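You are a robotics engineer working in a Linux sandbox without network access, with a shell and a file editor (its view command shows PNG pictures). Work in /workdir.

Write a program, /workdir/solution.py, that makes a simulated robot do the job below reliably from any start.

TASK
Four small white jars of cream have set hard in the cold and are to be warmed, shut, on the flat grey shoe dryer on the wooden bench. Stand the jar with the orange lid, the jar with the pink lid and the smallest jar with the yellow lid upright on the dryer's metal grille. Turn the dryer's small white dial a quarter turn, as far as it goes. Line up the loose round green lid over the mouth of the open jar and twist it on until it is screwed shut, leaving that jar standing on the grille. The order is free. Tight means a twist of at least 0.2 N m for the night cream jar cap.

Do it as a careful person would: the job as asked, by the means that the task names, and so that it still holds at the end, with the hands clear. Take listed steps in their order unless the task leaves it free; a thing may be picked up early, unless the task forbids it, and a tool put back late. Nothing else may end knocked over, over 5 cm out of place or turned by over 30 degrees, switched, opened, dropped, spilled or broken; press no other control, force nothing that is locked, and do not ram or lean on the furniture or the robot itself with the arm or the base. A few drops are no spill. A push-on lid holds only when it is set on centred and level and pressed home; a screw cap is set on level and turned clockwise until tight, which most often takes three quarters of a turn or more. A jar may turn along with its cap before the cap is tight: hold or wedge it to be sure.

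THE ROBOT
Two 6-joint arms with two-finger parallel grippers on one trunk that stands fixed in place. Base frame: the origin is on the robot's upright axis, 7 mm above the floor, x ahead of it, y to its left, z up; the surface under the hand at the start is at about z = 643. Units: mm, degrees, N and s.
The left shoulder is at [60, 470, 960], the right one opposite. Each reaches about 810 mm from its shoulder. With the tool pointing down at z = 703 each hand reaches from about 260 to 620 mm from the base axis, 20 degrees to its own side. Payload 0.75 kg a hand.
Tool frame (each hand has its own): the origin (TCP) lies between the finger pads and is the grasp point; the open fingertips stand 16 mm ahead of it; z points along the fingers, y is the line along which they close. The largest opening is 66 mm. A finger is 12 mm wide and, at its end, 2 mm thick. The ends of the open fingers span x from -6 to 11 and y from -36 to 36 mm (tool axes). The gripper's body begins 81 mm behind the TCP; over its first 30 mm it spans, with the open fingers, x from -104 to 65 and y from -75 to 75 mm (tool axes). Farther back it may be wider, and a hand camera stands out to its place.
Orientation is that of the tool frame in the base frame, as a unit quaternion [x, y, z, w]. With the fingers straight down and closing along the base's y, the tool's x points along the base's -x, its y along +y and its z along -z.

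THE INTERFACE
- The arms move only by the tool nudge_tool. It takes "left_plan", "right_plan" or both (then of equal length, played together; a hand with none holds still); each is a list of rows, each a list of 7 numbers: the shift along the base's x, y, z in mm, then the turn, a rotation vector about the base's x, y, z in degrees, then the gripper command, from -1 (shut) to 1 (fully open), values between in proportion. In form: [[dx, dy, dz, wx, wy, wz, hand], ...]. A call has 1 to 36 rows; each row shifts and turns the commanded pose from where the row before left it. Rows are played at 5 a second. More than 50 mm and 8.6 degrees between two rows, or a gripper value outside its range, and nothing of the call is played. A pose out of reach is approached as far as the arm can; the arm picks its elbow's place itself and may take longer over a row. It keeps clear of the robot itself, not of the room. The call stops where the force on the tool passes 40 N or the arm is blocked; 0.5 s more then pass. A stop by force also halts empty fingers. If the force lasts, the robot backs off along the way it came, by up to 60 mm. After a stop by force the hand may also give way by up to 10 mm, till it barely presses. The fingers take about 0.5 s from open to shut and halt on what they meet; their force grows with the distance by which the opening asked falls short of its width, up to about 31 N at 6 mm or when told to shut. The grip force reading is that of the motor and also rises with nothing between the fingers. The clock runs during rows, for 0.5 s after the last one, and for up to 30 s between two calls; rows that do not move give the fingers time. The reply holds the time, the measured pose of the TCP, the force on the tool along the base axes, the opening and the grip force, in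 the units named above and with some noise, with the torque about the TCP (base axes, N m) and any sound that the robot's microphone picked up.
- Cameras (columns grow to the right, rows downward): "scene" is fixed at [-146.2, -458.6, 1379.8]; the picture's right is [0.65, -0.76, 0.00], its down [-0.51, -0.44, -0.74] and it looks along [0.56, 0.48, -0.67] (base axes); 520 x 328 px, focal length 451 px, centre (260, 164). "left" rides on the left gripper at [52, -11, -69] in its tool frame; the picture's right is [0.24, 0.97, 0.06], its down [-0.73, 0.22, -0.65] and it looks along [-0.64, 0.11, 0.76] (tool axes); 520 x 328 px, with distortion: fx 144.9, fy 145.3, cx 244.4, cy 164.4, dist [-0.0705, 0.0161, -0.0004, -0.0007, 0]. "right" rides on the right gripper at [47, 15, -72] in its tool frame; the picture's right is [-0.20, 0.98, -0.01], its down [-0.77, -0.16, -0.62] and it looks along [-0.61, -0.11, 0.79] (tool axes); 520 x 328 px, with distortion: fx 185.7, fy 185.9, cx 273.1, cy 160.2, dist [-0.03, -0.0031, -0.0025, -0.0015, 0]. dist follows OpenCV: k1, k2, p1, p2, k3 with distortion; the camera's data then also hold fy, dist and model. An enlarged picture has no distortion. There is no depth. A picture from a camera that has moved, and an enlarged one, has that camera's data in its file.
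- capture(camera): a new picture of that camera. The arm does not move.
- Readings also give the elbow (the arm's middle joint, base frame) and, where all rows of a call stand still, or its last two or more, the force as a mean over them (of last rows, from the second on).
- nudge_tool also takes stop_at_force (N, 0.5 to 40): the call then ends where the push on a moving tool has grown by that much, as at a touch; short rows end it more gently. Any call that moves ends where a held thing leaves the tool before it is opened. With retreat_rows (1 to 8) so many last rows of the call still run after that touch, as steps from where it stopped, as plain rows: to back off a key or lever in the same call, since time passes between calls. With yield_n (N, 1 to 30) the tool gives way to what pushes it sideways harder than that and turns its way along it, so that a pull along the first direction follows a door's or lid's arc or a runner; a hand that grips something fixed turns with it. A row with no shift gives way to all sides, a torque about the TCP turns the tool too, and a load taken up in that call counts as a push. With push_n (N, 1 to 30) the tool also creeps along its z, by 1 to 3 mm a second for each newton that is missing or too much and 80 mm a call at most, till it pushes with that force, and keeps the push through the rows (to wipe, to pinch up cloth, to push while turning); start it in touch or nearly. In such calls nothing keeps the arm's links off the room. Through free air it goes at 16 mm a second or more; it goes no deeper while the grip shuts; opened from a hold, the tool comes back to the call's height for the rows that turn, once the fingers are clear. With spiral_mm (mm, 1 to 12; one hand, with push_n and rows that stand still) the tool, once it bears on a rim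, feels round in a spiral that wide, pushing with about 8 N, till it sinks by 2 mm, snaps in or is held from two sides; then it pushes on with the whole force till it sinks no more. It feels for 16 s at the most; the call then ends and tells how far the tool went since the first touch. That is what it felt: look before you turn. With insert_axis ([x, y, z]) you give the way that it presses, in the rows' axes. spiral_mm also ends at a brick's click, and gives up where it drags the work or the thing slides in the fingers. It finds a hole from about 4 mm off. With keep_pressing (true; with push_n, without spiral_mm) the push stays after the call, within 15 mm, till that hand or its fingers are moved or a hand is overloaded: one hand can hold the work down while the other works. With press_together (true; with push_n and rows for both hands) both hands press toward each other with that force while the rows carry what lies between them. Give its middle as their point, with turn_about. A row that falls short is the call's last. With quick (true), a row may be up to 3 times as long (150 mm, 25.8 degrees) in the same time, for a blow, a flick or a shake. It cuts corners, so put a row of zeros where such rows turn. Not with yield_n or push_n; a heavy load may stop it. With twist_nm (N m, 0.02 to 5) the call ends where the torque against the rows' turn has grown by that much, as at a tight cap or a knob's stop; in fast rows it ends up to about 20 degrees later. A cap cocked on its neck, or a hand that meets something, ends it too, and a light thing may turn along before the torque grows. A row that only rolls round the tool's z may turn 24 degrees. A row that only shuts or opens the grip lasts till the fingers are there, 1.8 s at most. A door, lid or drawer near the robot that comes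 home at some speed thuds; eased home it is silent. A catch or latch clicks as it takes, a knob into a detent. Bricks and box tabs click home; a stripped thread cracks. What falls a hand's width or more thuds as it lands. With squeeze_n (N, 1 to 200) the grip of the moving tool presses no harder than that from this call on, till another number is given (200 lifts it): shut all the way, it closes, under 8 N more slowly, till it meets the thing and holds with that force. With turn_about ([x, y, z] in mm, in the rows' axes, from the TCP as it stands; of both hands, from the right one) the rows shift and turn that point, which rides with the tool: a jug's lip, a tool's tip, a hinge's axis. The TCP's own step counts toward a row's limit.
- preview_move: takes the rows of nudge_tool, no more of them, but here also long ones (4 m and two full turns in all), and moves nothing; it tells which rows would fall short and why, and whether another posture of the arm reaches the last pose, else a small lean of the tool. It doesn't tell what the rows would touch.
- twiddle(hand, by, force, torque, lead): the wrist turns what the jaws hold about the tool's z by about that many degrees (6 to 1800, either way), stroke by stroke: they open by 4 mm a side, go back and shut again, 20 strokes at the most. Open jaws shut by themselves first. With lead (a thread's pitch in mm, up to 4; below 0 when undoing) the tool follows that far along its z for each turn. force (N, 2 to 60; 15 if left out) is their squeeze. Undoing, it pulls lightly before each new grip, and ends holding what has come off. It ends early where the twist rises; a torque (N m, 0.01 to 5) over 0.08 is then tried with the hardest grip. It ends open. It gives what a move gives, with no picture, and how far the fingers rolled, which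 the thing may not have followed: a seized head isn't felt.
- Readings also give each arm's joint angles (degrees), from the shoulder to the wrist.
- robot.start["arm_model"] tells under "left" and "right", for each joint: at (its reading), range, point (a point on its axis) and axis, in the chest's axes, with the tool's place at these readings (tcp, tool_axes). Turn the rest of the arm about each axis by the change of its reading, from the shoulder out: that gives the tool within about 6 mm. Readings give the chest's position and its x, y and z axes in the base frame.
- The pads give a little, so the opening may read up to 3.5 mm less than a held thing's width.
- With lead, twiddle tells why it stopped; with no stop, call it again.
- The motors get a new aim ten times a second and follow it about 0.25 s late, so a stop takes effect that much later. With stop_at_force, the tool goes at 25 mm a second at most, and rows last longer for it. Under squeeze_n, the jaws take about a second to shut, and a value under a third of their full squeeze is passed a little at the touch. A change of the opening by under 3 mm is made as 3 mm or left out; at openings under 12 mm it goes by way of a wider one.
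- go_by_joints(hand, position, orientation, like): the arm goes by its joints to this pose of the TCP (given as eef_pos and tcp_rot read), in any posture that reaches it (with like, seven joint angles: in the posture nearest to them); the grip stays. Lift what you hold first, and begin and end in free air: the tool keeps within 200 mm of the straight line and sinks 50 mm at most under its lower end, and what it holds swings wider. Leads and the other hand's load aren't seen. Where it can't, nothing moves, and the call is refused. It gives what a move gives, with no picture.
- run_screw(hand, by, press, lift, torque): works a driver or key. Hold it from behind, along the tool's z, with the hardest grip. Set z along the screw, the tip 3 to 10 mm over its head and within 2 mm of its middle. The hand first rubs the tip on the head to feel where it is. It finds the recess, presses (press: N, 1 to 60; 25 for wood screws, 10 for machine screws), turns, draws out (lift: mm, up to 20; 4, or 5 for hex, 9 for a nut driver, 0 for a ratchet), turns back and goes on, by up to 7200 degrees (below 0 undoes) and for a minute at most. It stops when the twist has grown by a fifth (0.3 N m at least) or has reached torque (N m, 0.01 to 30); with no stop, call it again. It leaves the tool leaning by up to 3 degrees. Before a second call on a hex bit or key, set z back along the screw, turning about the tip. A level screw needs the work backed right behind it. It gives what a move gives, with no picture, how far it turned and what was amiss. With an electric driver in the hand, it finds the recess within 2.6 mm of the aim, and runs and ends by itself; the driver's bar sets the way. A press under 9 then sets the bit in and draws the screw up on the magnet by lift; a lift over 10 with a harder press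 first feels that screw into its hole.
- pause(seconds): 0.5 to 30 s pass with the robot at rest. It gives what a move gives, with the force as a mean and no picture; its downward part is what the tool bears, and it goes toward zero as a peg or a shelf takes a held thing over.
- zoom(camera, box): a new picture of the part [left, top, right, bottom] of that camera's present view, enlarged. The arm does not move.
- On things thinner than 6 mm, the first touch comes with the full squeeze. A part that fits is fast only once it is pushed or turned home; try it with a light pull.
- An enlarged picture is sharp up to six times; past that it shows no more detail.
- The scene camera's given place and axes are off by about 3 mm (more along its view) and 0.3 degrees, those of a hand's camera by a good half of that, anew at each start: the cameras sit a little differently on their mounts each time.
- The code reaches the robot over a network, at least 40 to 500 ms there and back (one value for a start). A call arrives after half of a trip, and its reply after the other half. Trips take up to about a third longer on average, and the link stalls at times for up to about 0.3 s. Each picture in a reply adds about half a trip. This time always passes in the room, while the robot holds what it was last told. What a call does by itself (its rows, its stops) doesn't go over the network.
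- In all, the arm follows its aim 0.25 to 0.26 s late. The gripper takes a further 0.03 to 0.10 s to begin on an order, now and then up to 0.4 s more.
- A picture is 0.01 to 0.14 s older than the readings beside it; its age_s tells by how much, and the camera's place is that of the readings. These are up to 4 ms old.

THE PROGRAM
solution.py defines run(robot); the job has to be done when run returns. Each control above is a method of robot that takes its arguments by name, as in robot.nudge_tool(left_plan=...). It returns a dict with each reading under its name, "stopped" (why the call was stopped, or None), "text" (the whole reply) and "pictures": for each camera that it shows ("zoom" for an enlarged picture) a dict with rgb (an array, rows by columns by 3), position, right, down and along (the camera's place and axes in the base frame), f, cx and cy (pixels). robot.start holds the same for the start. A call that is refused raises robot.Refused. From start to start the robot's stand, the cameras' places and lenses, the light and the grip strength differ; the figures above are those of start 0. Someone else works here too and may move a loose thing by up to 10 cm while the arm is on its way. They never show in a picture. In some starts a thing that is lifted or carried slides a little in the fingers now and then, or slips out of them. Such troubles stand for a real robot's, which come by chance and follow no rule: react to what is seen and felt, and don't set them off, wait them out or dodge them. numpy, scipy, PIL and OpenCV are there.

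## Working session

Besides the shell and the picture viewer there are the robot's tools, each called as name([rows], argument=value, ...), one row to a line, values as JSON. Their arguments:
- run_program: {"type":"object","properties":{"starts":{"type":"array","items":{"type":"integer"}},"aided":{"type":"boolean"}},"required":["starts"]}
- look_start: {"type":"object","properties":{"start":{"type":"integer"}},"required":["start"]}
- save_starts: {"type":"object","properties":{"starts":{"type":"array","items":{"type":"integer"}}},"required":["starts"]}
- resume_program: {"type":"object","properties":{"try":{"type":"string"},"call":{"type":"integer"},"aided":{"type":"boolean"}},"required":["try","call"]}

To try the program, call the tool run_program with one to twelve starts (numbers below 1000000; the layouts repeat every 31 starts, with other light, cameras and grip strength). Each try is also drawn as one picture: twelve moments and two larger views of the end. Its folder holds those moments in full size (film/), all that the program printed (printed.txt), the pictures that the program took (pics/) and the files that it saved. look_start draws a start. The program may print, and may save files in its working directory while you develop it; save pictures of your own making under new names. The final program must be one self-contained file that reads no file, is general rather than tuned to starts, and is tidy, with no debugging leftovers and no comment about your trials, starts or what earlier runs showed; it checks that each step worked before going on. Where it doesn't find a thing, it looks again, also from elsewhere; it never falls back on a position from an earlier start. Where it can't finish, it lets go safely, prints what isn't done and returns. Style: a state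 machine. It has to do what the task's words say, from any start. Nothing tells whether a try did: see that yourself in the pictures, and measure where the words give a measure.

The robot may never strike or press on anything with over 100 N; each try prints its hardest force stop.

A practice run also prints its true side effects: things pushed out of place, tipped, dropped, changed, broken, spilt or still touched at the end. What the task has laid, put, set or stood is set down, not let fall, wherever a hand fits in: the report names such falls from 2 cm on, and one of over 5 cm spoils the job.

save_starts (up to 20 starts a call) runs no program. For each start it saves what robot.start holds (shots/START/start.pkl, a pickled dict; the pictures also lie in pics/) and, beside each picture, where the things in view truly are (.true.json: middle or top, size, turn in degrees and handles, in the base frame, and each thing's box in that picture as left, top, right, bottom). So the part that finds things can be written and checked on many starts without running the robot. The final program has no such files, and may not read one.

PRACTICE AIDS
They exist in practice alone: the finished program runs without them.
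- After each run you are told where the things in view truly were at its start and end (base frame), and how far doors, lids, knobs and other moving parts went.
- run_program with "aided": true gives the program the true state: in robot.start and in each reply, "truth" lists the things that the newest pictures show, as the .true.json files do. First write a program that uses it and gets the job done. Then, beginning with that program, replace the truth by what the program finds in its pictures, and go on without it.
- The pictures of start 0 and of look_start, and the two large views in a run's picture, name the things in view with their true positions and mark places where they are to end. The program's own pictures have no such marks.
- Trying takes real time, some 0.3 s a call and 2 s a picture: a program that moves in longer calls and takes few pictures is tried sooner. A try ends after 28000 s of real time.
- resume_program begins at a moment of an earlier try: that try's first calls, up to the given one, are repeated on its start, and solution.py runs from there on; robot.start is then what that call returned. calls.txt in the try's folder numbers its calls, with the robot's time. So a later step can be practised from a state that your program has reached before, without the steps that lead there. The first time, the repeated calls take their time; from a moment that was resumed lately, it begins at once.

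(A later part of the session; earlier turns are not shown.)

View /workdir/runs/063_start305/film.png

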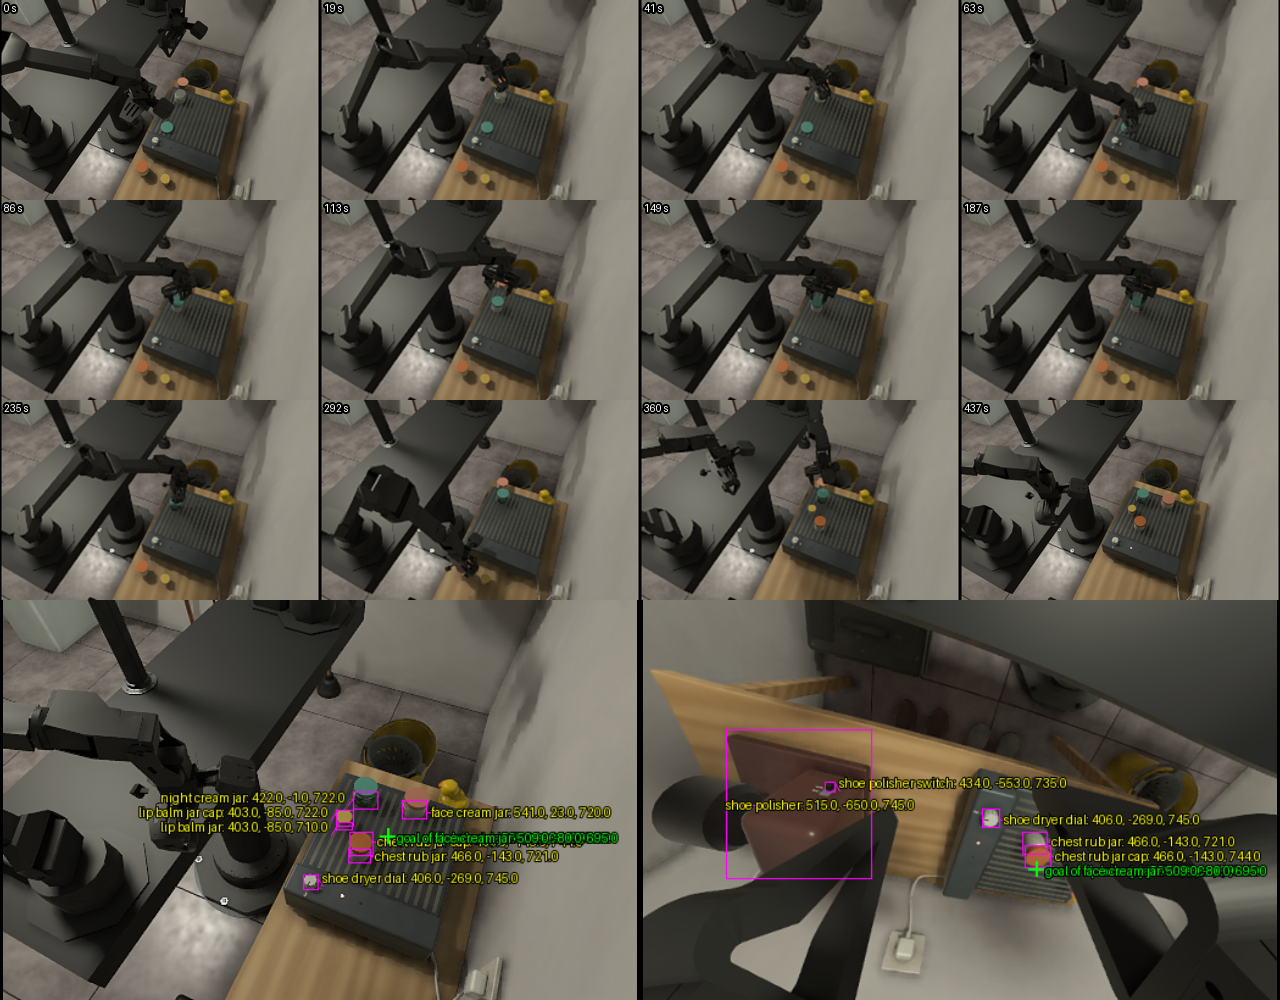

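run_program(starts=[319,320,321,322,323,324,325,326,327,328,329,330])

```text
start 319: the program ran to its end; ended at 326 s after 225 calls; force stops 0; side effects: none; picture: runs/064_start319/film.png
truly, at the start (base frame, mm): chest rub jar middle [442.0, -549.0, 677.0], turned -175.0 degrees; shoe dryer grille top [575.0, -263.0, 702.0], turned -93.0 degrees; lip balm jar middle [535.0, -567.0, 666.0], turned 165.0 degrees; face cream jar middle [475.0, -62.0, 676.0], turned 174.0 degrees; shoe dryer dial middle [454.0, -441.0, 751.0], turned to 0.0 degrees (shut 0.0, open 90.0); night cream jar middle [485.0, -177.0, 729.0], turned 177.0 degrees; face cream jar cap middle [475.0, -62.0, 699.0], turned 174.0 degrees; night cream jar cap middle [474.0, -347.0, 708.0], turned 177.0 degrees; chest rub jar cap middle [442.0, -549.0, 701.0], turned -175.0 degrees; lip balm jar cap middle [535.0, -567.0, 679.0], turned 165.0 degrees; shoe dryer middle [572.0, -298.0, 697.0], turned -93.0 degrees
truly, at the end (base frame, mm): chest rub jar middle [546.0, -320.0, 727.0], turned 145.0 degrees; lip balm jar middle [470.0, -276.0, 716.0], turned -176.0 degrees; face cream jar middle [572.0, -222.0, 726.0], turned 104.0 degrees; shoe dryer dial middle [454.0, -441.0, 751.0], turned to 90.0 degrees (shut 0.0, open 90.0); night cream jar middle [485.0, -173.0, 729.0], turned 48.0 degrees; lip balm jar cap middle [470.0, -276.0, 729.0], turned -176.0 degrees; chest rub jar cap middle [546.0, -320.0, 751.0], turned 145.0 degrees; night cream jar cap middle [485.0, -173.0, 754.0], turned -128.0 degrees; shoe dryer middle [572.0, -298.0, 697.0], turned -93.0 degrees; face cream jar cap middle [572.0, -222.0, 749.0], turned 104.0 degrees
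truly, parts that move: shoe dryer dial turns from 0 (shut) to 90 (open) degrees: 0 at the start, 0 to 90 on the way, 90 at the end
the lid takes a twist of 0.30 N m
the dial stands at 90 degrees

start 320: the program ran to its end; ended at 457 s after 358 calls; force stops 3, the hardest at 40 N; side effects: none; picture: runs/064_start320/film.png
truly, at the start (base frame, mm): chest rub jar middle [516.0, -493.0, 680.0], turned 175.0 degrees; shoe dryer grille top [640.0, -179.0, 705.0], turned -88.0 degrees; lip balm jar middle [637.0, -491.0, 669.0], turned -169.0 degrees; face cream jar middle [516.0, 14.0, 679.0], turned -177.0 degrees; shoe dryer dial middle [535.0, -367.0, 754.0], turned to 0.0 degrees (shut 0.0, open 90.0); night cream jar middle [543.0, -102.0, 732.0], turned -178.0 degrees; face cream jar cap middle [516.0, 14.0, 701.0], turned -177.0 degrees; night cream jar cap middle [548.0, -272.0, 711.0], turned -178.0 degrees; chest rub jar cap middle [516.0, -493.0, 703.0], turned 175.0 degrees
truly, at the end (base frame, mm): chest rub jar middle [555.0, -241.0, 730.0], turned -157.0 degrees; lip balm jar middle [639.0, -258.0, 719.0], turned -157.0 degrees; face cream jar middle [637.0, -157.0, 729.0], turned 151.0 degrees; shoe dryer dial middle [535.0, -367.0, 754.0], turned to 90.0 degrees (shut 0.0, open 90.0); night cream jar middle [534.0, -100.0, 732.0], turned 16.0 degrees; shoe polisher switch middle [561.0, -652.0, 745.0], slid to -0.0 (shut 0.0, open 12.0); chest rub jar cap middle [555.0, -241.0, 753.0], turned -157.0 degrees
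truly, parts that move: shoe dryer dial turns from 0 (shut) to 90 (open) degrees: 0 at the start, 0 to 90 on the way, 90 at the end; shoe polisher switch slides from 0 (shut) to 12 (open) mm: -0 at the start, -0 to -0 on the way, -0 at the end; polisher brush turns from 0 (shut) to 360 (open) degrees: 0 at the start, 0 to 0 on the way, 0 at the end; water heater thermostat turns from 0 (shut) to 270 (open) degrees: 180 at the start, 180 to 180 on the way, 180 at the end
a stroke ends early: stopped in row 5 (right hand): the force on the tool passed its limit at 40 N (the readings are from after the stop); the commanded pose is now the measured one
a stroke ends early: stopped in row 4 (right hand): the force on the tool passed its limit at 40 N (the readings are from after the stop); the commanded pose is now the measured one
a stroke ends early: stopped in row 5 (right hand): the force on the tool passed its limit at 40 N (the readings are from after the stop); the commanded pose is now the measured one
the lid takes a twist of 0.30 N m
the dial stands at 91 degrees

start 321: the program ran to its end; ended at 465 s after 327 calls; force stops 0; side effects: none; picture: runs/064_start321/film.png
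truly, at the start (base frame, mm): chest rub jar middle [519.0, -533.0, 680.0], turned 161.0 degrees; shoe dryer grille top [651.0, -234.0, 705.0], turned -89.0 degrees; lip balm jar middle [646.0, -546.0, 669.0], turned 174.0 degrees; face cream jar middle [533.0, -39.0, 679.0], turned -174.0 degrees; shoe dryer dial middle [544.0, -421.0, 754.0], turned to 0.0 degrees (shut 0.0, open 90.0); night cream jar middle [555.0, -156.0, 732.0], turned -179.0 degrees; chest rub jar cap middle [519.0, -533.0, 703.0], turned 161.0 degrees; night cream jar cap middle [558.0, -326.0, 711.0], turned -179.0 degrees; face cream jar cap middle [533.0, -39.0, 701.0], turned -174.0 degrees; lip balm jar cap middle [646.0, -546.0, 681.0], turned 174.0 degrees; shoe dryer middle [652.0, -269.0, 700.0], turned -89.0 degrees
truly, at the end (base frame, mm): chest rub jar middle [565.0, -316.0, 730.0], turned 125.0 degrees; shoe dryer grille top [651.0, -234.0, 705.0], turned -89.0 degrees; lip balm jar middle [628.0, -233.0, 719.0], turned -146.0 degrees; face cream jar middle [670.0, -312.0, 729.0], turned 135.0 degrees; shoe dryer dial middle [544.0, -421.0, 754.0], turned to 90.0 degrees (shut 0.0, open 90.0); night cream jar middle [565.0, -154.0, 732.0], turned 41.0 degrees; chest rub jar cap middle [565.0, -316.0, 753.0], turned 125.0 degrees
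truly, parts that move: shoe dryer dial turns from 0 (shut) to 90 (open) degrees: 0 at the start, 0 to 90 on the way, 90 at the end; water heater thermostat turns from 0 (shut) to 270 (open) degrees: 180 at the start, 180 to 180 on the way, 180 at the end
BRING_NEAR: stopped in row 1 (right hand): the held thing left the tool; the commanded pose is now the measured one
RECOVER: the open jar has slipped out
the lid takes a twist of 0.30 N m
the dial stands at 90 degrees

start 322: the program ran to its end; ended at 330 s after 227 calls; force stops 0; side effects: none; picture: runs/064_start322/film.png
truly, at the start (base frame, mm): chest rub jar middle [300.0, -523.0, 682.0], turned 126.0 degrees; shoe dryer grille top [575.0, -371.0, 706.0], turned -129.0 degrees; lip balm jar middle [385.0, -593.0, 671.0], turned 132.0 degrees; face cream jar middle [617.0, -156.0, 681.0], turned 137.0 degrees; shoe dryer dial middle [373.0, -445.0, 755.0], turned to 0.0 degrees (shut 0.0, open 90.0); night cream jar middle [552.0, -249.0, 733.0], turned 141.0 degrees; chest rub jar cap middle [300.0, -523.0, 705.0], turned 126.0 degrees; night cream jar cap middle [444.0, -381.0, 712.0], turned 141.0 degrees; lip balm jar cap middle [385.0, -593.0, 683.0], turned 132.0 degrees; shoe polisher switch middle [207.0, -677.0, 746.0], slid to -0.0 (shut 0.0, open 12.0); shoe dryer middle [553.0, -398.0, 701.0], turned -129.0 degrees; face cream jar cap middle [617.0, -156.0, 703.0], turned 137.0 degrees; shoe polisher middle [203.0, -803.0, 756.0], turned -129.0 degrees; shoe dryer plug middle [571.0, -729.0, 856.0], turned -129.0 degrees
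truly, at the end (base frame, mm): chest rub jar middle [519.0, -400.0, 732.0], turned 7.0 degrees; shoe dryer grille top [575.0, -371.0, 706.0], turned -129.0 degrees; lip balm jar middle [598.0, -464.0, 721.0], turned 175.0 degrees; face cream jar middle [626.0, -333.0, 731.0], turned 131.0 degrees; shoe dryer dial middle [373.0, -445.0, 755.0], turned to 90.0 degrees (shut 0.0, open 90.0); night cream jar middle [551.0, -251.0, 733.0], turned 10.0 degrees; chest rub jar cap middle [519.0, -400.0, 755.0], turned 7.0 degrees; night cream jar cap middle [551.0, -251.0, 758.0], turned -141.0 degrees; shoe dryer middle [553.0, -398.0, 701.0], turned -129.0 degrees; face cream jar cap middle [626.0, -333.0, 753.0], turned 131.0 degrees; lip balm jar cap middle [598.0, -464.0, 733.0], turned 175.0 degrees
truly, parts that move: shoe dryer dial turns from 0 (shut) to 90 (open) degrees: 0 at the start, 0 to 90 on the way, 90 at the end; shoe polisher switch slides from 0 (shut) to 12 (open) mm: -0 at the start, -0 to -0 on the way, -0 at the end
the lid takes a twist of 0.29 N m
the dial stands at 90 degrees

start 323: the program ran to its end; ended at 342 s after 260 calls; force stops 0; side effects: none; picture: runs/064_start323/film.png
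truly, at the start (base frame, mm): chest rub jar middle [606.0, 418.0, 681.0], turned -137.0 degrees; shoe dryer grille top [458.0, 699.0, 706.0], turned -40.0 degrees; lip balm jar middle [681.0, 490.0, 670.0], turned -120.0 degrees; face cream jar middle [236.0, 742.0, 680.0], turned -129.0 degrees; shoe dryer dial middle [527.0, 495.0, 755.0], turned to 0.0 degrees (shut 0.0, open 90.0); night cream jar middle [336.0, 679.0, 733.0], turned -130.0 degrees; night cream jar cap middle [465.0, 568.0, 712.0], turned -130.0 degrees; chest rub jar cap middle [606.0, 418.0, 704.0], turned -137.0 degrees; face cream jar cap middle [236.0, 742.0, 702.0], turned -129.0 degrees; shoe dryer middle [485.0, 676.0, 701.0], turned -40.0 degrees
truly, at the end (base frame, mm): chest rub jar middle [490.0, 642.0, 731.0], turned -100.0 degrees; shoe dryer grille top [458.0, 699.0, 706.0], turned -41.0 degrees; lip balm jar middle [538.0, 731.0, 720.0], turned -104.0 degrees; face cream jar middle [422.0, 748.0, 730.0], turned 142.0 degrees; shoe dryer dial middle [527.0, 495.0, 755.0], turned to 90.0 degrees (shut 0.0, open 90.0); night cream jar middle [320.0, 676.0, 733.0], turned 46.0 degrees; night cream jar cap middle [320.0, 676.0, 758.0], turned -84.0 degrees; chest rub jar cap middle [490.0, 642.0, 754.0], turned -100.0 degrees; face cream jar cap middle [422.0, 748.0, 752.0], turned 142.0 degrees; shoe dryer middle [485.0, 676.0, 701.0], turned -41.0 degrees; lip balm jar cap middle [538.0, 731.0, 732.0], turned -104.0 degrees
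truly, parts that move: shoe dryer dial turns from 0 (shut) to 90 (open) degrees: 0 at the start, 0 to 90 on the way, 90 at the end; shoe polisher switch slides from 0 (shut) to 12 (open) mm: -0 at the start, -0 to -0 on the way, -0 at the end; polisher brush turns from 0 (shut) to 360 (open) degrees: 0 at the start, 0 to 0 on the way, 0 at the end
the lid takes a twist of 0.36 N m
the dial stands at 90 degrees

start 324: the program ran to its end; ended at 359 s after 256 calls; force stops 0; side effects: none; picture: runs/064_start324/film.png
truly, at the start (base frame, mm): chest rub jar middle [366.0, -383.0, 674.0], turned -173.0 degrees; shoe dryer grille top [450.0, -81.0, 698.0], turned -84.0 degrees; lip balm jar middle [477.0, -388.0, 663.0], turned -171.0 degrees; face cream jar middle [317.0, 100.0, 673.0], turned -175.0 degrees; shoe dryer dial middle [361.0, -277.0, 748.0], turned to 0.0 degrees (shut 0.0, open 90.0); night cream jar middle [346.0, -12.0, 725.0], turned -174.0 degrees; chest rub jar cap middle [366.0, -383.0, 697.0], turned -173.0 degrees; night cream jar cap middle [365.0, -181.0, 704.0], turned -174.0 degrees; lip balm jar cap middle [477.0, -388.0, 675.0], turned -171.0 degrees; face cream jar cap middle [317.0, 100.0, 695.0], turned -175.0 degrees; shoe polisher switch middle [411.0, -558.0, 738.0], slid to -0.0 (shut 0.0, open 12.0); shoe dryer middle [454.0, -115.0, 693.0], turned -84.0 degrees; shoe dryer plug middle [703.0, -334.0, 848.0], turned -84.0 degrees; shoe polisher middle [499.0, -649.0, 748.0], turned -84.0 degrees; rubber duck middle [582.0, 121.0, 686.0], turned -174.0 degrees; shoe dryer cord middle [676.0, -321.0, 704.0]
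truly, at the end (base frame, mm): chest rub jar middle [432.0, -142.0, 724.0], turned 152.0 degrees; shoe dryer grille top [450.0, -81.0, 698.0], turned -84.0 degrees; lip balm jar middle [347.0, -111.0, 713.0], turned -111.0 degrees; face cream jar middle [451.0, 21.0, 723.0], turned -137.0 degrees; shoe dryer dial middle [361.0, -277.0, 748.0], turned to 90.0 degrees (shut 0.0, open 90.0); night cream jar middle [347.0, -2.0, 725.0], turned 66.0 degrees; night cream jar cap middle [347.0, -2.0, 750.0], turned -92.0 degrees; lip balm jar cap middle [347.0, -111.0, 725.0], turned -111.0 degrees; face cream jar cap middle [451.0, 21.0, 745.0], turned -137.0 degrees
truly, parts that move: shoe dryer dial turns from 0 (shut) to 90 (open) degrees: 0 at the start, 0 to 90 on the way, 90 at the end; shoe polisher switch slides from 0 (shut) to 12 (open) mm: -0 at the start, -0 to -0 on the way, -0 at the end
the lid takes a twist of 0.33 N m
the dial stands at 90 degrees

start 325: the program ran to its end; ended at 347 s after 251 calls; force stops 0; side effects: none; picture: runs/064_start325/film.png
truly, at the start (base frame, mm): chest rub jar middle [423.0, -624.0, 678.0], turned -171.0 degrees; shoe dryer grille top [581.0, -349.0, 702.0], turned -96.0 degrees; lip balm jar middle [536.0, -636.0, 667.0], turned 170.0 degrees; face cream jar middle [485.0, -144.0, 677.0], turned 166.0 degrees; shoe dryer dial middle [453.0, -521.0, 752.0], turned to 0.0 degrees (shut 0.0, open 90.0); night cream jar middle [495.0, -259.0, 729.0], turned 174.0 degrees; night cream jar cap middle [478.0, -429.0, 708.0], turned 174.0 degrees; face cream jar cap middle [485.0, -144.0, 699.0], turned 166.0 degrees; chest rub jar cap middle [423.0, -624.0, 701.0], turned -171.0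 degrees; shoe dryer middle [578.0, -383.0, 697.0], turned -96.0 degrees; lip balm jar cap middle [536.0, -636.0, 679.0], turned 170.0 degrees
truly, at the end (base frame, mm): chest rub jar middle [552.0, -405.0, 728.0], turned -91.0 degrees; shoe dryer grille top [581.0, -349.0, 702.0], turned -96.0 degrees; lip balm jar middle [581.0, -307.0, 717.0], turned -114.0 degrees; face cream jar middle [476.0, -356.0, 727.0], turned 94.0 degrees; shoe dryer dial middle [453.0, -521.0, 752.0], turned to 90.0 degrees (shut 0.0, open 90.0); night cream jar middle [495.0, -253.0, 729.0], turned 38.0 degrees; face cream jar cap middle [476.0, -356.0, 749.0], turned 94.0 degrees; night cream jar cap middle [495.0, -253.0, 754.0], turned -159.0 degrees; chest rub jar cap middle [552.0, -405.0, 751.0], turned -91.0 degrees; lip balm jar cap middle [581.0, -307.0, 729.0], turned -114.0 degrees; shoe dryer middle [578.0, -383.0, 697.0], turned -96.0 degrees
truly, parts that move: shoe dryer dial turns from 0 (shut) to 90 (open) degrees: 0 at the start, 0 to 90 on the way, 90 at the end; shoe polisher switch slides from 0 (shut) to 12 (open) mm: -0 at the start, -0 to -0 on the way, -0 at the end
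the lid takes a twist of 0.31 N m
the dial stands at 91 degrees

start 326: the program ran to its end; ended at 358 s after 283 calls; force stops 1, the hardest at 40 N; side effects: none; picture: runs/064_start326/film.png
truly, at the start (base frame, mm): chest rub jar middle [278.0, -695.0, 685.0], turned 138.0 degrees; shoe dryer grille top [598.0, -598.0, 710.0], turned -139.0 degrees; lip balm jar middle [350.0, -776.0, 674.0], turned 149.0 degrees; face cream jar middle [672.0, -392.0, 684.0], turned 119.0 degrees; shoe dryer dial middle [386.0, -637.0, 759.0], turned to 0.0 degrees (shut 0.0, open 90.0); night cream jar middle [596.0, -474.0, 737.0], turned 131.0 degrees; night cream jar cap middle [468.0, -586.0, 716.0], turned 131.0 degrees; chest rub jar cap middle [278.0, -695.0, 708.0], turned 138.0 degrees; shoe dryer middle [572.0, -621.0, 705.0], turned -139.0 degrees
truly, at the end (base frame, mm): chest rub jar middle [535.0, -617.0, 735.0], turned 166.0 degrees; shoe dryer grille top [598.0, -598.0, 710.0], turned -139.0 degrees; lip balm jar middle [562.0, -706.0, 724.0], turned -150.0 degrees; face cream jar middle [626.0, -569.0, 734.0], turned 161.0 degrees; shoe dryer dial middle [386.0, -637.0, 759.0], turned to 90.0 degrees (shut 0.0, open 90.0); night cream jar middle [598.0, -464.0, 737.0], turned -54.0 degrees; chest rub jar cap middle [535.0, -617.0, 758.0], turned 166.0 degrees; shoe polisher switch middle [184.0, -838.0, 750.0], slid to -0.0 (shut 0.0, open 12.0); lip balm jar cap middle [562.0, -706.0, 736.0], turned -150.0 degrees; night cream jar cap middle [598.0, -464.0, 761.0], turned 147.0 degrees; shoe dryer middle [572.0, -621.0, 705.0], turned -139.0 degrees; face cream jar cap middle [626.0, -569.0, 756.0], turned 161.0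 degrees; shoe polisher middle [159.0, -962.0, 760.0], turned -139.0 degrees
truly, parts that move: shoe dryer dial turns from 0 (shut) to 90 (open) degrees: 0 at the start, 0 to 90 on the way, 90 at the end; shoe polisher switch slides from 0 (shut) to 12 (open) mm: -0 at the start, -0 to -0 on the way, -0 at the end; polisher brush turns from 0 (shut) to 360 (open) degrees: -0 at the start, -0 to -0 on the way, -0 at the end
a stroke ends early: stopped in row 5 (right hand): the force on the tool passed its limit at 40 N (the readings are from after the stop); the commanded pose is now the measured one
the lid takes a twist of 0.32 N m
the dial stands at 90 degrees

start 327: the program ran to its end; ended at 301 s after 229 calls; force stops 0; side effects: none; picture: runs/064_start327/film.png
truly, at the start (base frame, mm): chest rub jar middle [446.0, -604.0, 677.0], turned 170.0 degrees; shoe dryer grille top [570.0, -291.0, 701.0], turned -87.0 degrees; lip balm jar middle [577.0, -592.0, 666.0], turned -175.0 degrees; face cream jar middle [459.0, -104.0, 676.0], turned -180.0 degrees; shoe dryer dial middle [468.0, -481.0, 751.0], turned to 0.0 degrees (shut 0.0, open 90.0); night cream jar middle [472.0, -215.0, 728.0], turned -177.0 degrees; face cream jar cap middle [459.0, -104.0, 698.0], turned -180.0 degrees; night cream jar cap middle [479.0, -385.0, 708.0], turned -177.0 degrees; chest rub jar cap middle [446.0, -604.0, 700.0], turned 170.0 degrees; shoe dryer middle [572.0, -326.0, 696.0], turned -87.0 degrees; lip balm jar cap middle [577.0, -592.0, 678.0], turned -175.0 degrees
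truly, at the end (base frame, mm): chest rub jar middle [548.0, -352.0, 727.0], turned -157.0 degrees; shoe dryer grille top [570.0, -291.0, 701.0], turned -87.0 degrees; lip balm jar middle [565.0, -251.0, 716.0], turned -138.0 degrees; face cream jar middle [464.0, -316.0, 726.0], turned 109.0 degrees; shoe dryer dial middle [468.0, -481.0, 751.0], turned to 90.0 degrees (shut 0.0, open 90.0); night cream jar middle [475.0, -211.0, 728.0], turned 53.0 degrees; face cream jar cap middle [464.0, -316.0, 748.0], turned 109.0 degrees; chest rub jar cap middle [548.0, -352.0, 750.0], turned -157.0 degrees; night cream jar cap middle [475.0, -211.0, 753.0], turned -82.0 degrees; shoe dryer middle [572.0, -326.0, 696.0], turned -87.0 degrees; lip balm jar cap middle [565.0, -251.0, 728.0], turned -138.0 degrees
truly, parts that move: shoe dryer dial turns from 0 (shut) to 90 (open) degrees: 0 at the start, 0 to 90 on the way, 90 at the end; shoe polisher switch slides from 0 (shut) to 12 (open) mm: -0 at the start, -0 to -0 on the way, -0 at the end; polisher brush turns from 0 (shut) to 360 (open) degrees: 0 at the start, 0 to 0 on the way, 0 at the end
the lid takes a twist of 0.27 N m
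the dial stands at 90 degrees

start 328: the program ran to its end; ended at 308 s after 229 calls; force stops 0; side effects: none; picture: runs/064_start328/film.png
truly, at the start (base frame, mm): chest rub jar middle [276.0, -464.0, 672.0], turned 176.0 degrees; shoe dryer grille top [416.0, -168.0, 696.0], turned -95.0 degrees; lip balm jar middle [372.0, -477.0, 661.0], turned -178.0 degrees; face cream jar middle [315.0, 39.0, 671.0], turned 175.0 degrees; shoe dryer dial middle [292.0, -343.0, 746.0], turned to 0.0 degrees (shut 0.0, open 90.0); night cream jar middle [328.0, -80.0, 723.0], turned 175.0 degrees; chest rub jar cap middle [276.0, -464.0, 695.0], turned 176.0 degrees; night cream jar cap middle [314.0, -250.0, 703.0], turned 175.0 degrees; face cream jar cap middle [315.0, 39.0, 693.0], turned 175.0 degrees; lip balm jar cap middle [372.0, -477.0, 673.0], turned -178.0 degrees; shoe dryer middle [413.0, -203.0, 691.0], turned -95.0 degrees; shoe polisher switch middle [287.0, -629.0, 736.0], slid to -0.0 (shut 0.0, open 12.0); shoe dryer plug middle [616.0, -465.0, 846.0], turned -95.0 degrees; shoe dryer cord middle [593.0, -447.0, 702.0]; shoe polisher middle [355.0, -735.0, 746.0], turned -95.0 degrees; rubber duck middle [545.0, 7.0, 684.0], turned -179.0 degrees
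truly, at the end (base frame, mm): chest rub jar middle [385.0, -224.0, 722.0], turned -141.0 degrees; shoe dryer grille top [416.0, -168.0, 696.0], turned -95.0 degrees; lip balm jar middle [487.0, -212.0, 711.0], turned -148.0 degrees; face cream jar middle [437.0, -108.0, 721.0], turned 146.0 degrees; shoe dryer dial middle [291.0, -343.0, 746.0], turned to 90.0 degrees (shut 0.0, open 90.0); night cream jar middle [329.0, -81.0, 723.0], turned 53.0 degrees; shoe polisher switch middle [287.0, -629.0, 736.0], slid to -0.0 (shut 0.0, open 12.0); shoe polisher middle [355.0, -735.0, 746.0], turned -95.0 degrees; shoe dryer plug middle [616.0, -465.0, 846.0], turned -95.0 degrees; chest rub jar cap middle [385.0, -224.0, 745.0], turned -141.0 degrees; polisher brush middle [349.0, -809.0, 781.0], turned to -0.0 degrees (shut 0.0, open 360.0); shoe dryer cord middle [593.0, -447.0, 702.0]; shoe dryer middle [413.0, -203.0, 691.0], turned -95.0 degrees; lip balm jar cap middle [487.0, -212.0, 723.0], turned -148.0 degrees
truly, parts that move: shoe dryer dial turns from 0 (shut) to 90 (open) degrees: 0 at the start, 0 to 90 on the way, 90 at the end; shoe polisher switch slides from 0 (shut) to 12 (open) mm: -0 at the start, -0 to -0 on the way, -0 at the end; polisher brush turns from 0 (shut) to 360 (open) degrees: -0 at the start, -0 to -0 on the way, -0 at the end
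the lid takes a twist of 0.35 N m
the dial stands at 90 degrees

start 329: the program ran to its end; ended at 292 s after 224 calls; force stops 0; side effects: none; picture: runs/064_start329/film.png
truly, at the start (base frame, mm): chest rub jar middle [441.0, -565.0, 679.0], turned -173.0 degrees; shoe dryer grille top [600.0, -266.0, 703.0], turned -96.0 degrees; lip balm jar middle [544.0, -568.0, 668.0], turned 157.0 degrees; face cream jar middle [513.0, -64.0, 678.0], turned 179.0 degrees; shoe dryer dial middle [472.0, -439.0, 753.0], turned to 0.0 degrees (shut 0.0, open 90.0); night cream jar middle [514.0, -177.0, 730.0], turned 174.0 degrees; night cream jar cap middle [497.0, -346.0, 709.0], turned 174.0 degrees; face cream jar cap middle [513.0, -64.0, 700.0], turned 179.0 degrees; chest rub jar cap middle [441.0, -565.0, 702.0], turned -173.0 degrees; shoe dryer middle [597.0, -301.0, 698.0], turned -96.0 degrees; lip balm jar cap middle [544.0, -568.0, 680.0], turned 157.0 degrees
truly, at the end (base frame, mm): chest rub jar middle [569.0, -321.0, 729.0], turned -143.0 degrees; lip balm jar middle [487.0, -354.0, 718.0], turned -136.0 degrees; face cream jar middle [602.0, -225.0, 728.0], turned 152.0 degrees; shoe dryer dial middle [472.0, -439.0, 753.0], turned to 90.0 degrees (shut 0.0, open 90.0); night cream jar middle [516.0, -169.0, 730.0], turned 52.0 degrees; lip balm jar cap middle [487.0, -354.0, 730.0], turned -136.0 degrees; chest rub jar cap middle [569.0, -321.0, 752.0], turned -143.0 degrees; night cream jar cap middle [516.0, -169.0, 755.0], turned -132.0 degrees
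truly, parts that move: shoe dryer dial turns from 0 (shut) to 90 (open) degrees: 0 at the start, 0 to 90 on the way, 90 at the end
the lid takes a twist of 0.34 N m
the dial stands at 91 degrees

start 330: the program ran to its end; ended at 388 s after 257 calls; force stops 1, the hardest at 40 N; side effects: none; picture: runs/064_start330/film.png
truly, at the start (base frame, mm): chest rub jar middle [445.0, -526.0, 677.0], turned 176.0 degrees; shoe dryer grille top [560.0, -238.0, 701.0], turned -89.0 degrees; lip balm jar middle [554.0, -544.0, 666.0], turned -175.0 degrees; face cream jar middle [448.0, -41.0, 676.0], turned -179.0 degrees; shoe dryer dial middle [453.0, -425.0, 751.0], turned to 0.0 degrees (shut 0.0, open 90.0); night cream jar middle [464.0, -160.0, 728.0], turned -179.0 degrees; night cream jar cap middle [467.0, -330.0, 707.0], turned -179.0 degrees; face cream jar cap middle [448.0, -41.0, 698.0], turned -179.0 degrees; chest rub jar cap middle [445.0, -526.0, 700.0], turned 176.0 degrees; shoe dryer middle [561.0, -273.0, 696.0], turned -89.0 degrees; lip balm jar cap middle [554.0, -544.0, 678.0], turned -175.0 degrees
truly, at the end (base frame, mm): chest rub jar middle [537.0, -297.0, 727.0], turned -95.0 degrees; shoe dryer grille top [560.0, -238.0, 701.0], turned -89.0 degrees; lip balm jar middle [455.0, -258.0, 716.0], turned -148.0 degrees; face cream jar middle [554.0, -196.0, 726.0], turned 122.0 degrees; shoe dryer dial middle [453.0, -425.0, 751.0], turned to 90.0 degrees (shut 0.0, open 90.0); night cream jar middle [452.0, -154.0, 728.0], turned 18.0 degrees; lip balm jar cap middle [455.0, -258.0, 728.0], turned -148.0 degrees; night cream jar cap middle [452.0, -154.0, 753.0], turned -158.0 degrees; chest rub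 jar cap middle [537.0, -297.0, 750.0], turned -95.0 degrees; face cream jar cap middle [554.0, -196.0, 748.0], turned 122.0 degrees; shoe dryer middle [560.0, -273.0, 696.0], turned -89.0 degrees
truly, parts that move: shoe dryer dial turns from 0 (shut) to 90 (open) degrees: 0 at the start, 0 to 90 on the way, 90 at the end; shoe polisher switch slides from 0 (shut) to 12 (open) mm: -0 at the start, -0 to -0 on the way, -0 at the end
the lid takes a twist of 0.27 N m
the dial stands at 90 degrees
```

View /workdir/runs/064_start320/film.png

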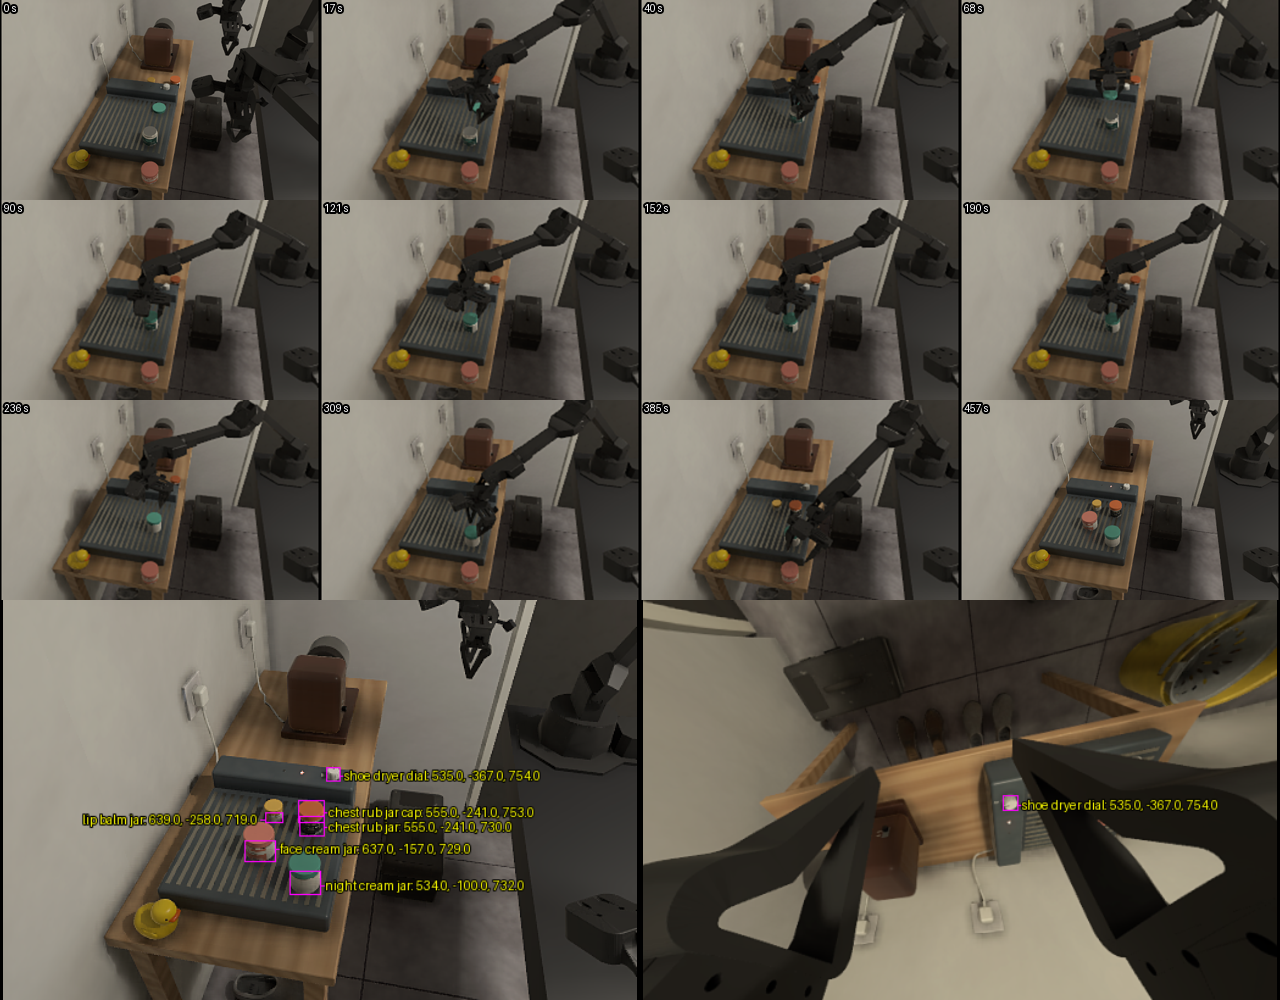

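View /workdir/runs/064_start321/film.png

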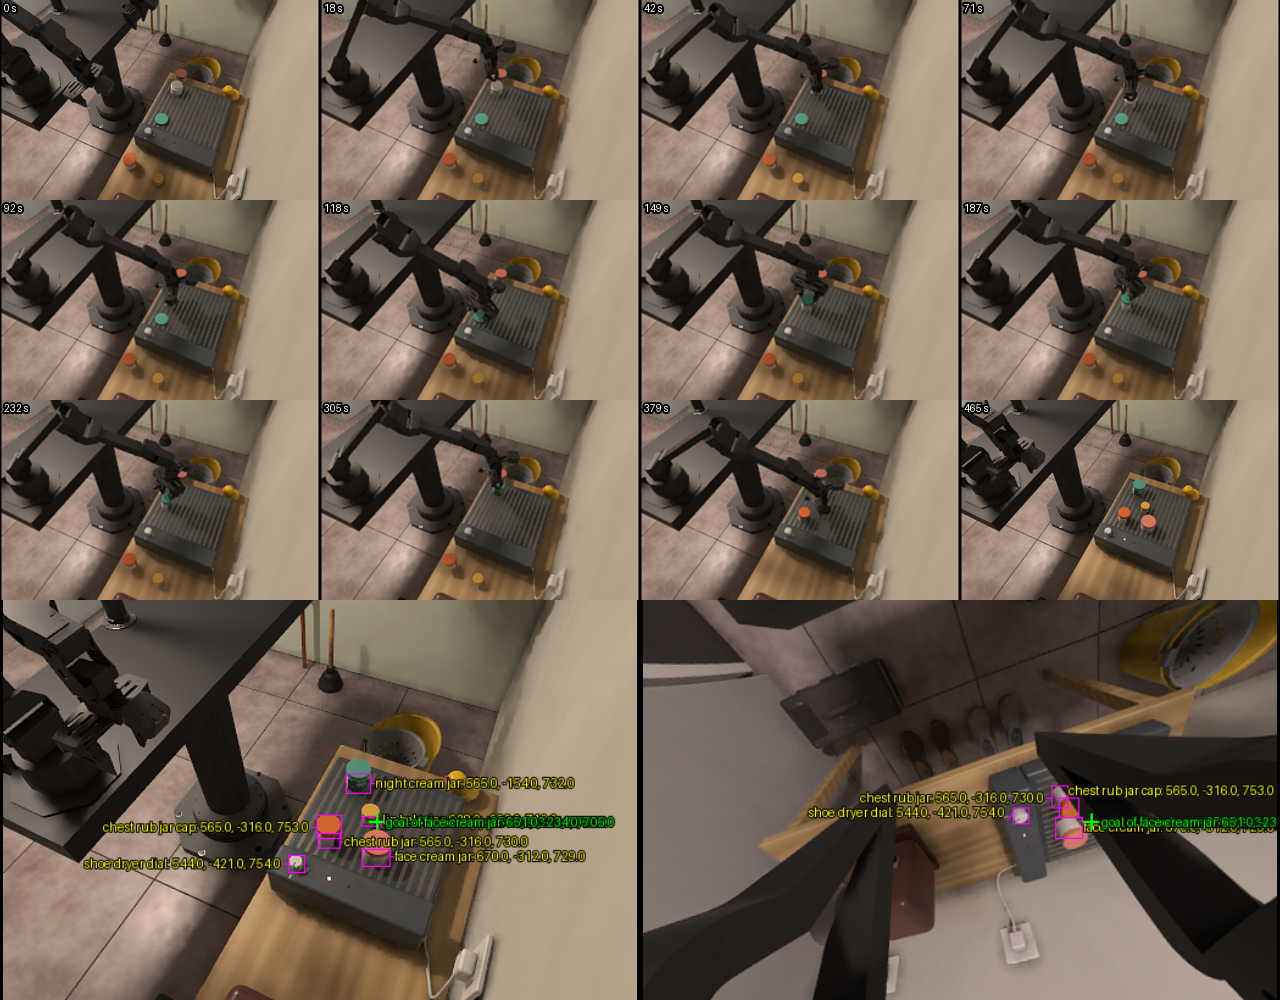

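View /workdir/runs/064_start328/film.png

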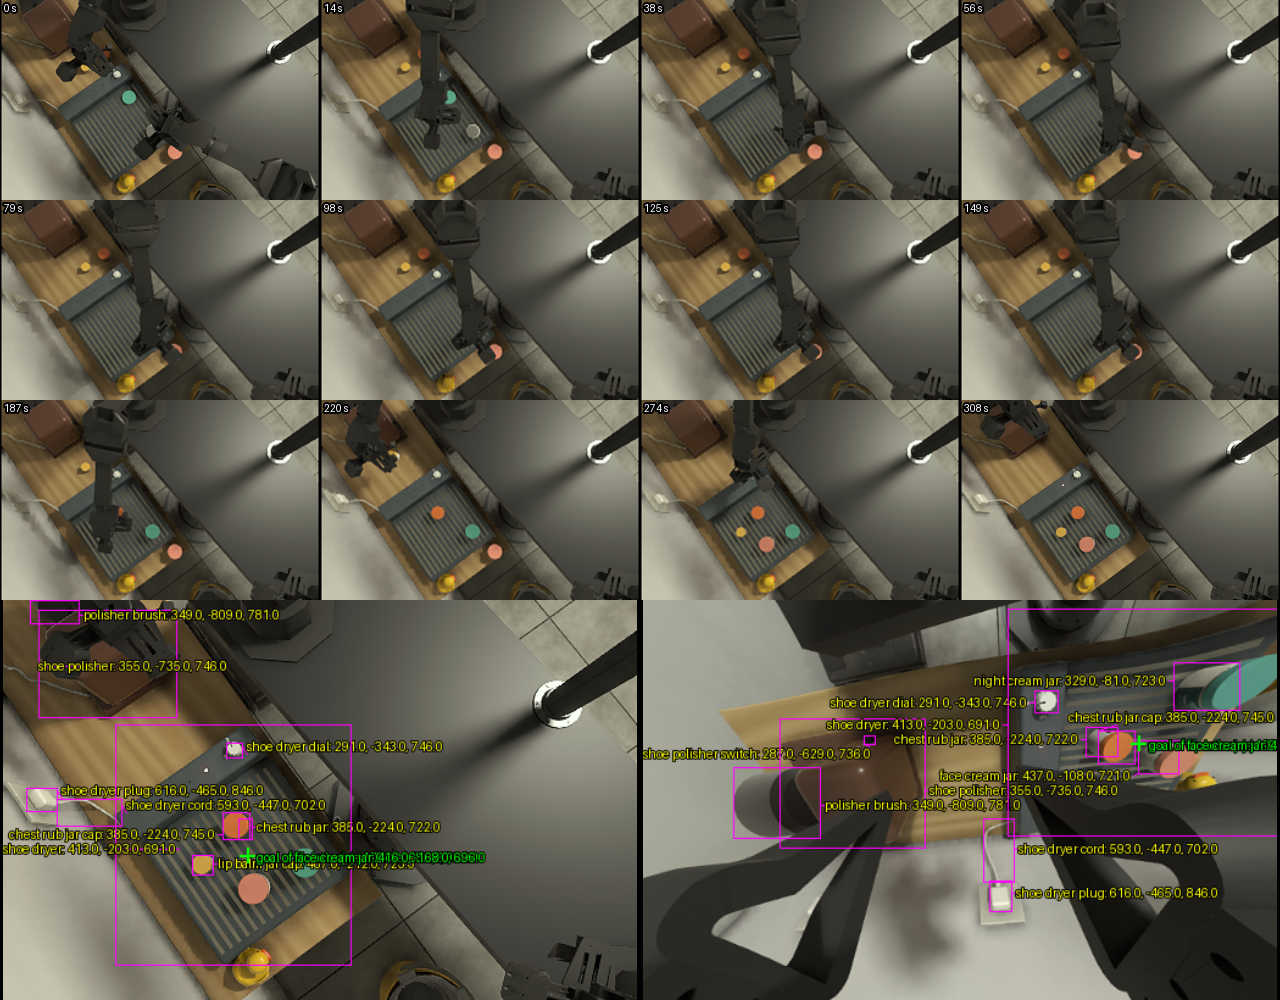

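```bash
cd /workdir && for d in runs/063_start3* runs/064_start3*; do echo "== $d: $(cut -c1-70 $d/printed.txt | tr '\n' '|')"; done; cmp solution.py tmp/final_063.py && echo same; grep -nE "open\(|truth|pickle|imwrite|\.save\(" solution.py | head
```

```text
== runs/063_start300: the lid takes a twist of 0.34 N m|the dial stands at 89 degrees|
== runs/063_start301: the lid takes a twist of 0.29 N m|the dial stands at 90 degrees|
== runs/063_start302: the lid takes a twist of 0.32 N m|the dial stands at 90 degrees|
== runs/063_start303: the lid takes a twist of 0.30 N m|the dial stands at 89 degrees|
== runs/063_start304: the lid takes a twist of 0.35 N m|the dial stands at 89 degrees|
== runs/063_start305: a stroke ends early: stopped in row 1 (right hand): the force on the t|the lid takes a twist of 0.28 N m|the dial stands at 90 degrees|
== runs/063_start306: the lid takes a twist of 0.36 N m|the dial stands at 89 degrees|
== runs/063_start307: the lid takes a twist of 0.30 N m|the dial stands at 89 degrees|
== runs/063_start308: the lid takes a twist of 0.33 N m|the dial stands at 91 degrees|
== runs/063_start309: the lid takes a twist of 0.31 N m|the dial stands at 90 degrees|
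== runs/063_start310: a stroke ends early: stopped in row 5 (right hand): the force on the t|the lid takes a twist of 0.30 N m|the dial stands at 90 degrees|
== runs/063_start311: the lid takes a twist of 0.30 N m|the dial stands at 90 degrees|
== runs/064_start319: the lid takes a twist of 0.30 N m|the dial stands at 90 degrees|
== runs/064_start320: a stroke ends early: stopped in row 5 (right hand): the force on the t|a stroke ends early: stopped in row 4 (right hand): the force on the t|a stroke ends early: stopped in row 5 (right hand): the force on the t|the lid takes a twist of 0.30 N m|the dial stands at 91 degrees|
== runs/064_start321: BRING_NEAR: stopped in row 1 (right hand): the held thing left the too|RECOVER: the open jar has slipped out|the lid takes a twist of 0.30 N m|the dial stands at 90 degrees|
== runs/064_start322: the lid takes a twist of 0.29 N m|the dial stands at 90 degrees|
== runs/064_start323: the lid takes a twist of 0.36 N m|the dial stands at 90 degrees|
== runs/064_start324: the lid takes a twist of 0.33 N m|the dial stands at 90 degrees|
== runs/064_start325: the lid takes a twist of 0.31 N m|the dial stands at 91 degrees|
== runs/064_start326: a stroke ends early: stopped in row 5 (right hand): the force on the t|the lid takes a twist of 0.32 N m|the dial stands at 90 degrees|
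== runs/064_start327: the lid takes a twist of 0.27 N m|the dial stands at 90 degrees|
== runs/064_start328: the lid takes a twist of 0.35 N m|the dial stands at 90 degrees|
== runs/064_start329: the lid takes a twist of 0.34 N m|the dial stands at 91 degrees|
== runs/064_start330: the lid takes a twist of 0.27 N m|the dial stands at 90 degrees|
same
```

```bash
cd /workdir && ls runs/064_start330 && grep -n -i -E "limit|40 N|stopp" runs/064_start330/calls.txt | cut -c1-260 | head -30; echo; head -5 runs/064_start330/calls.txt | cut -c1-260
```

```text
calls.txt
film
film.png
pics
printed.txt
solution.py

1 0.2 s capture
2 2.0 s nudge_tool
3 3.6 s nudge_tool
4 5.1 s nudge_tool
5 6.1 s nudge_tool
```

View /workdir/runs/064_start330/film.png

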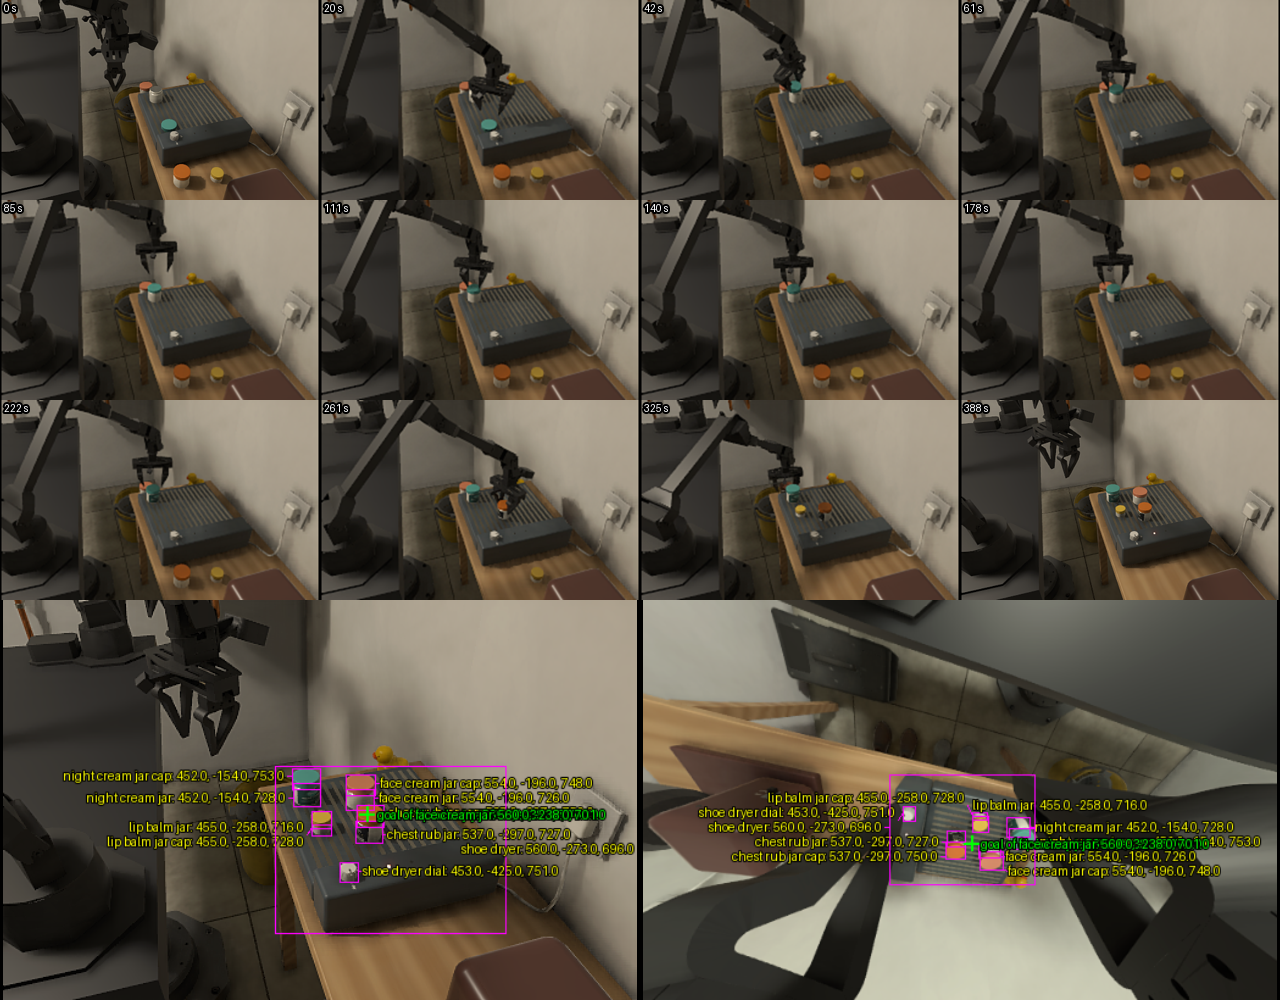

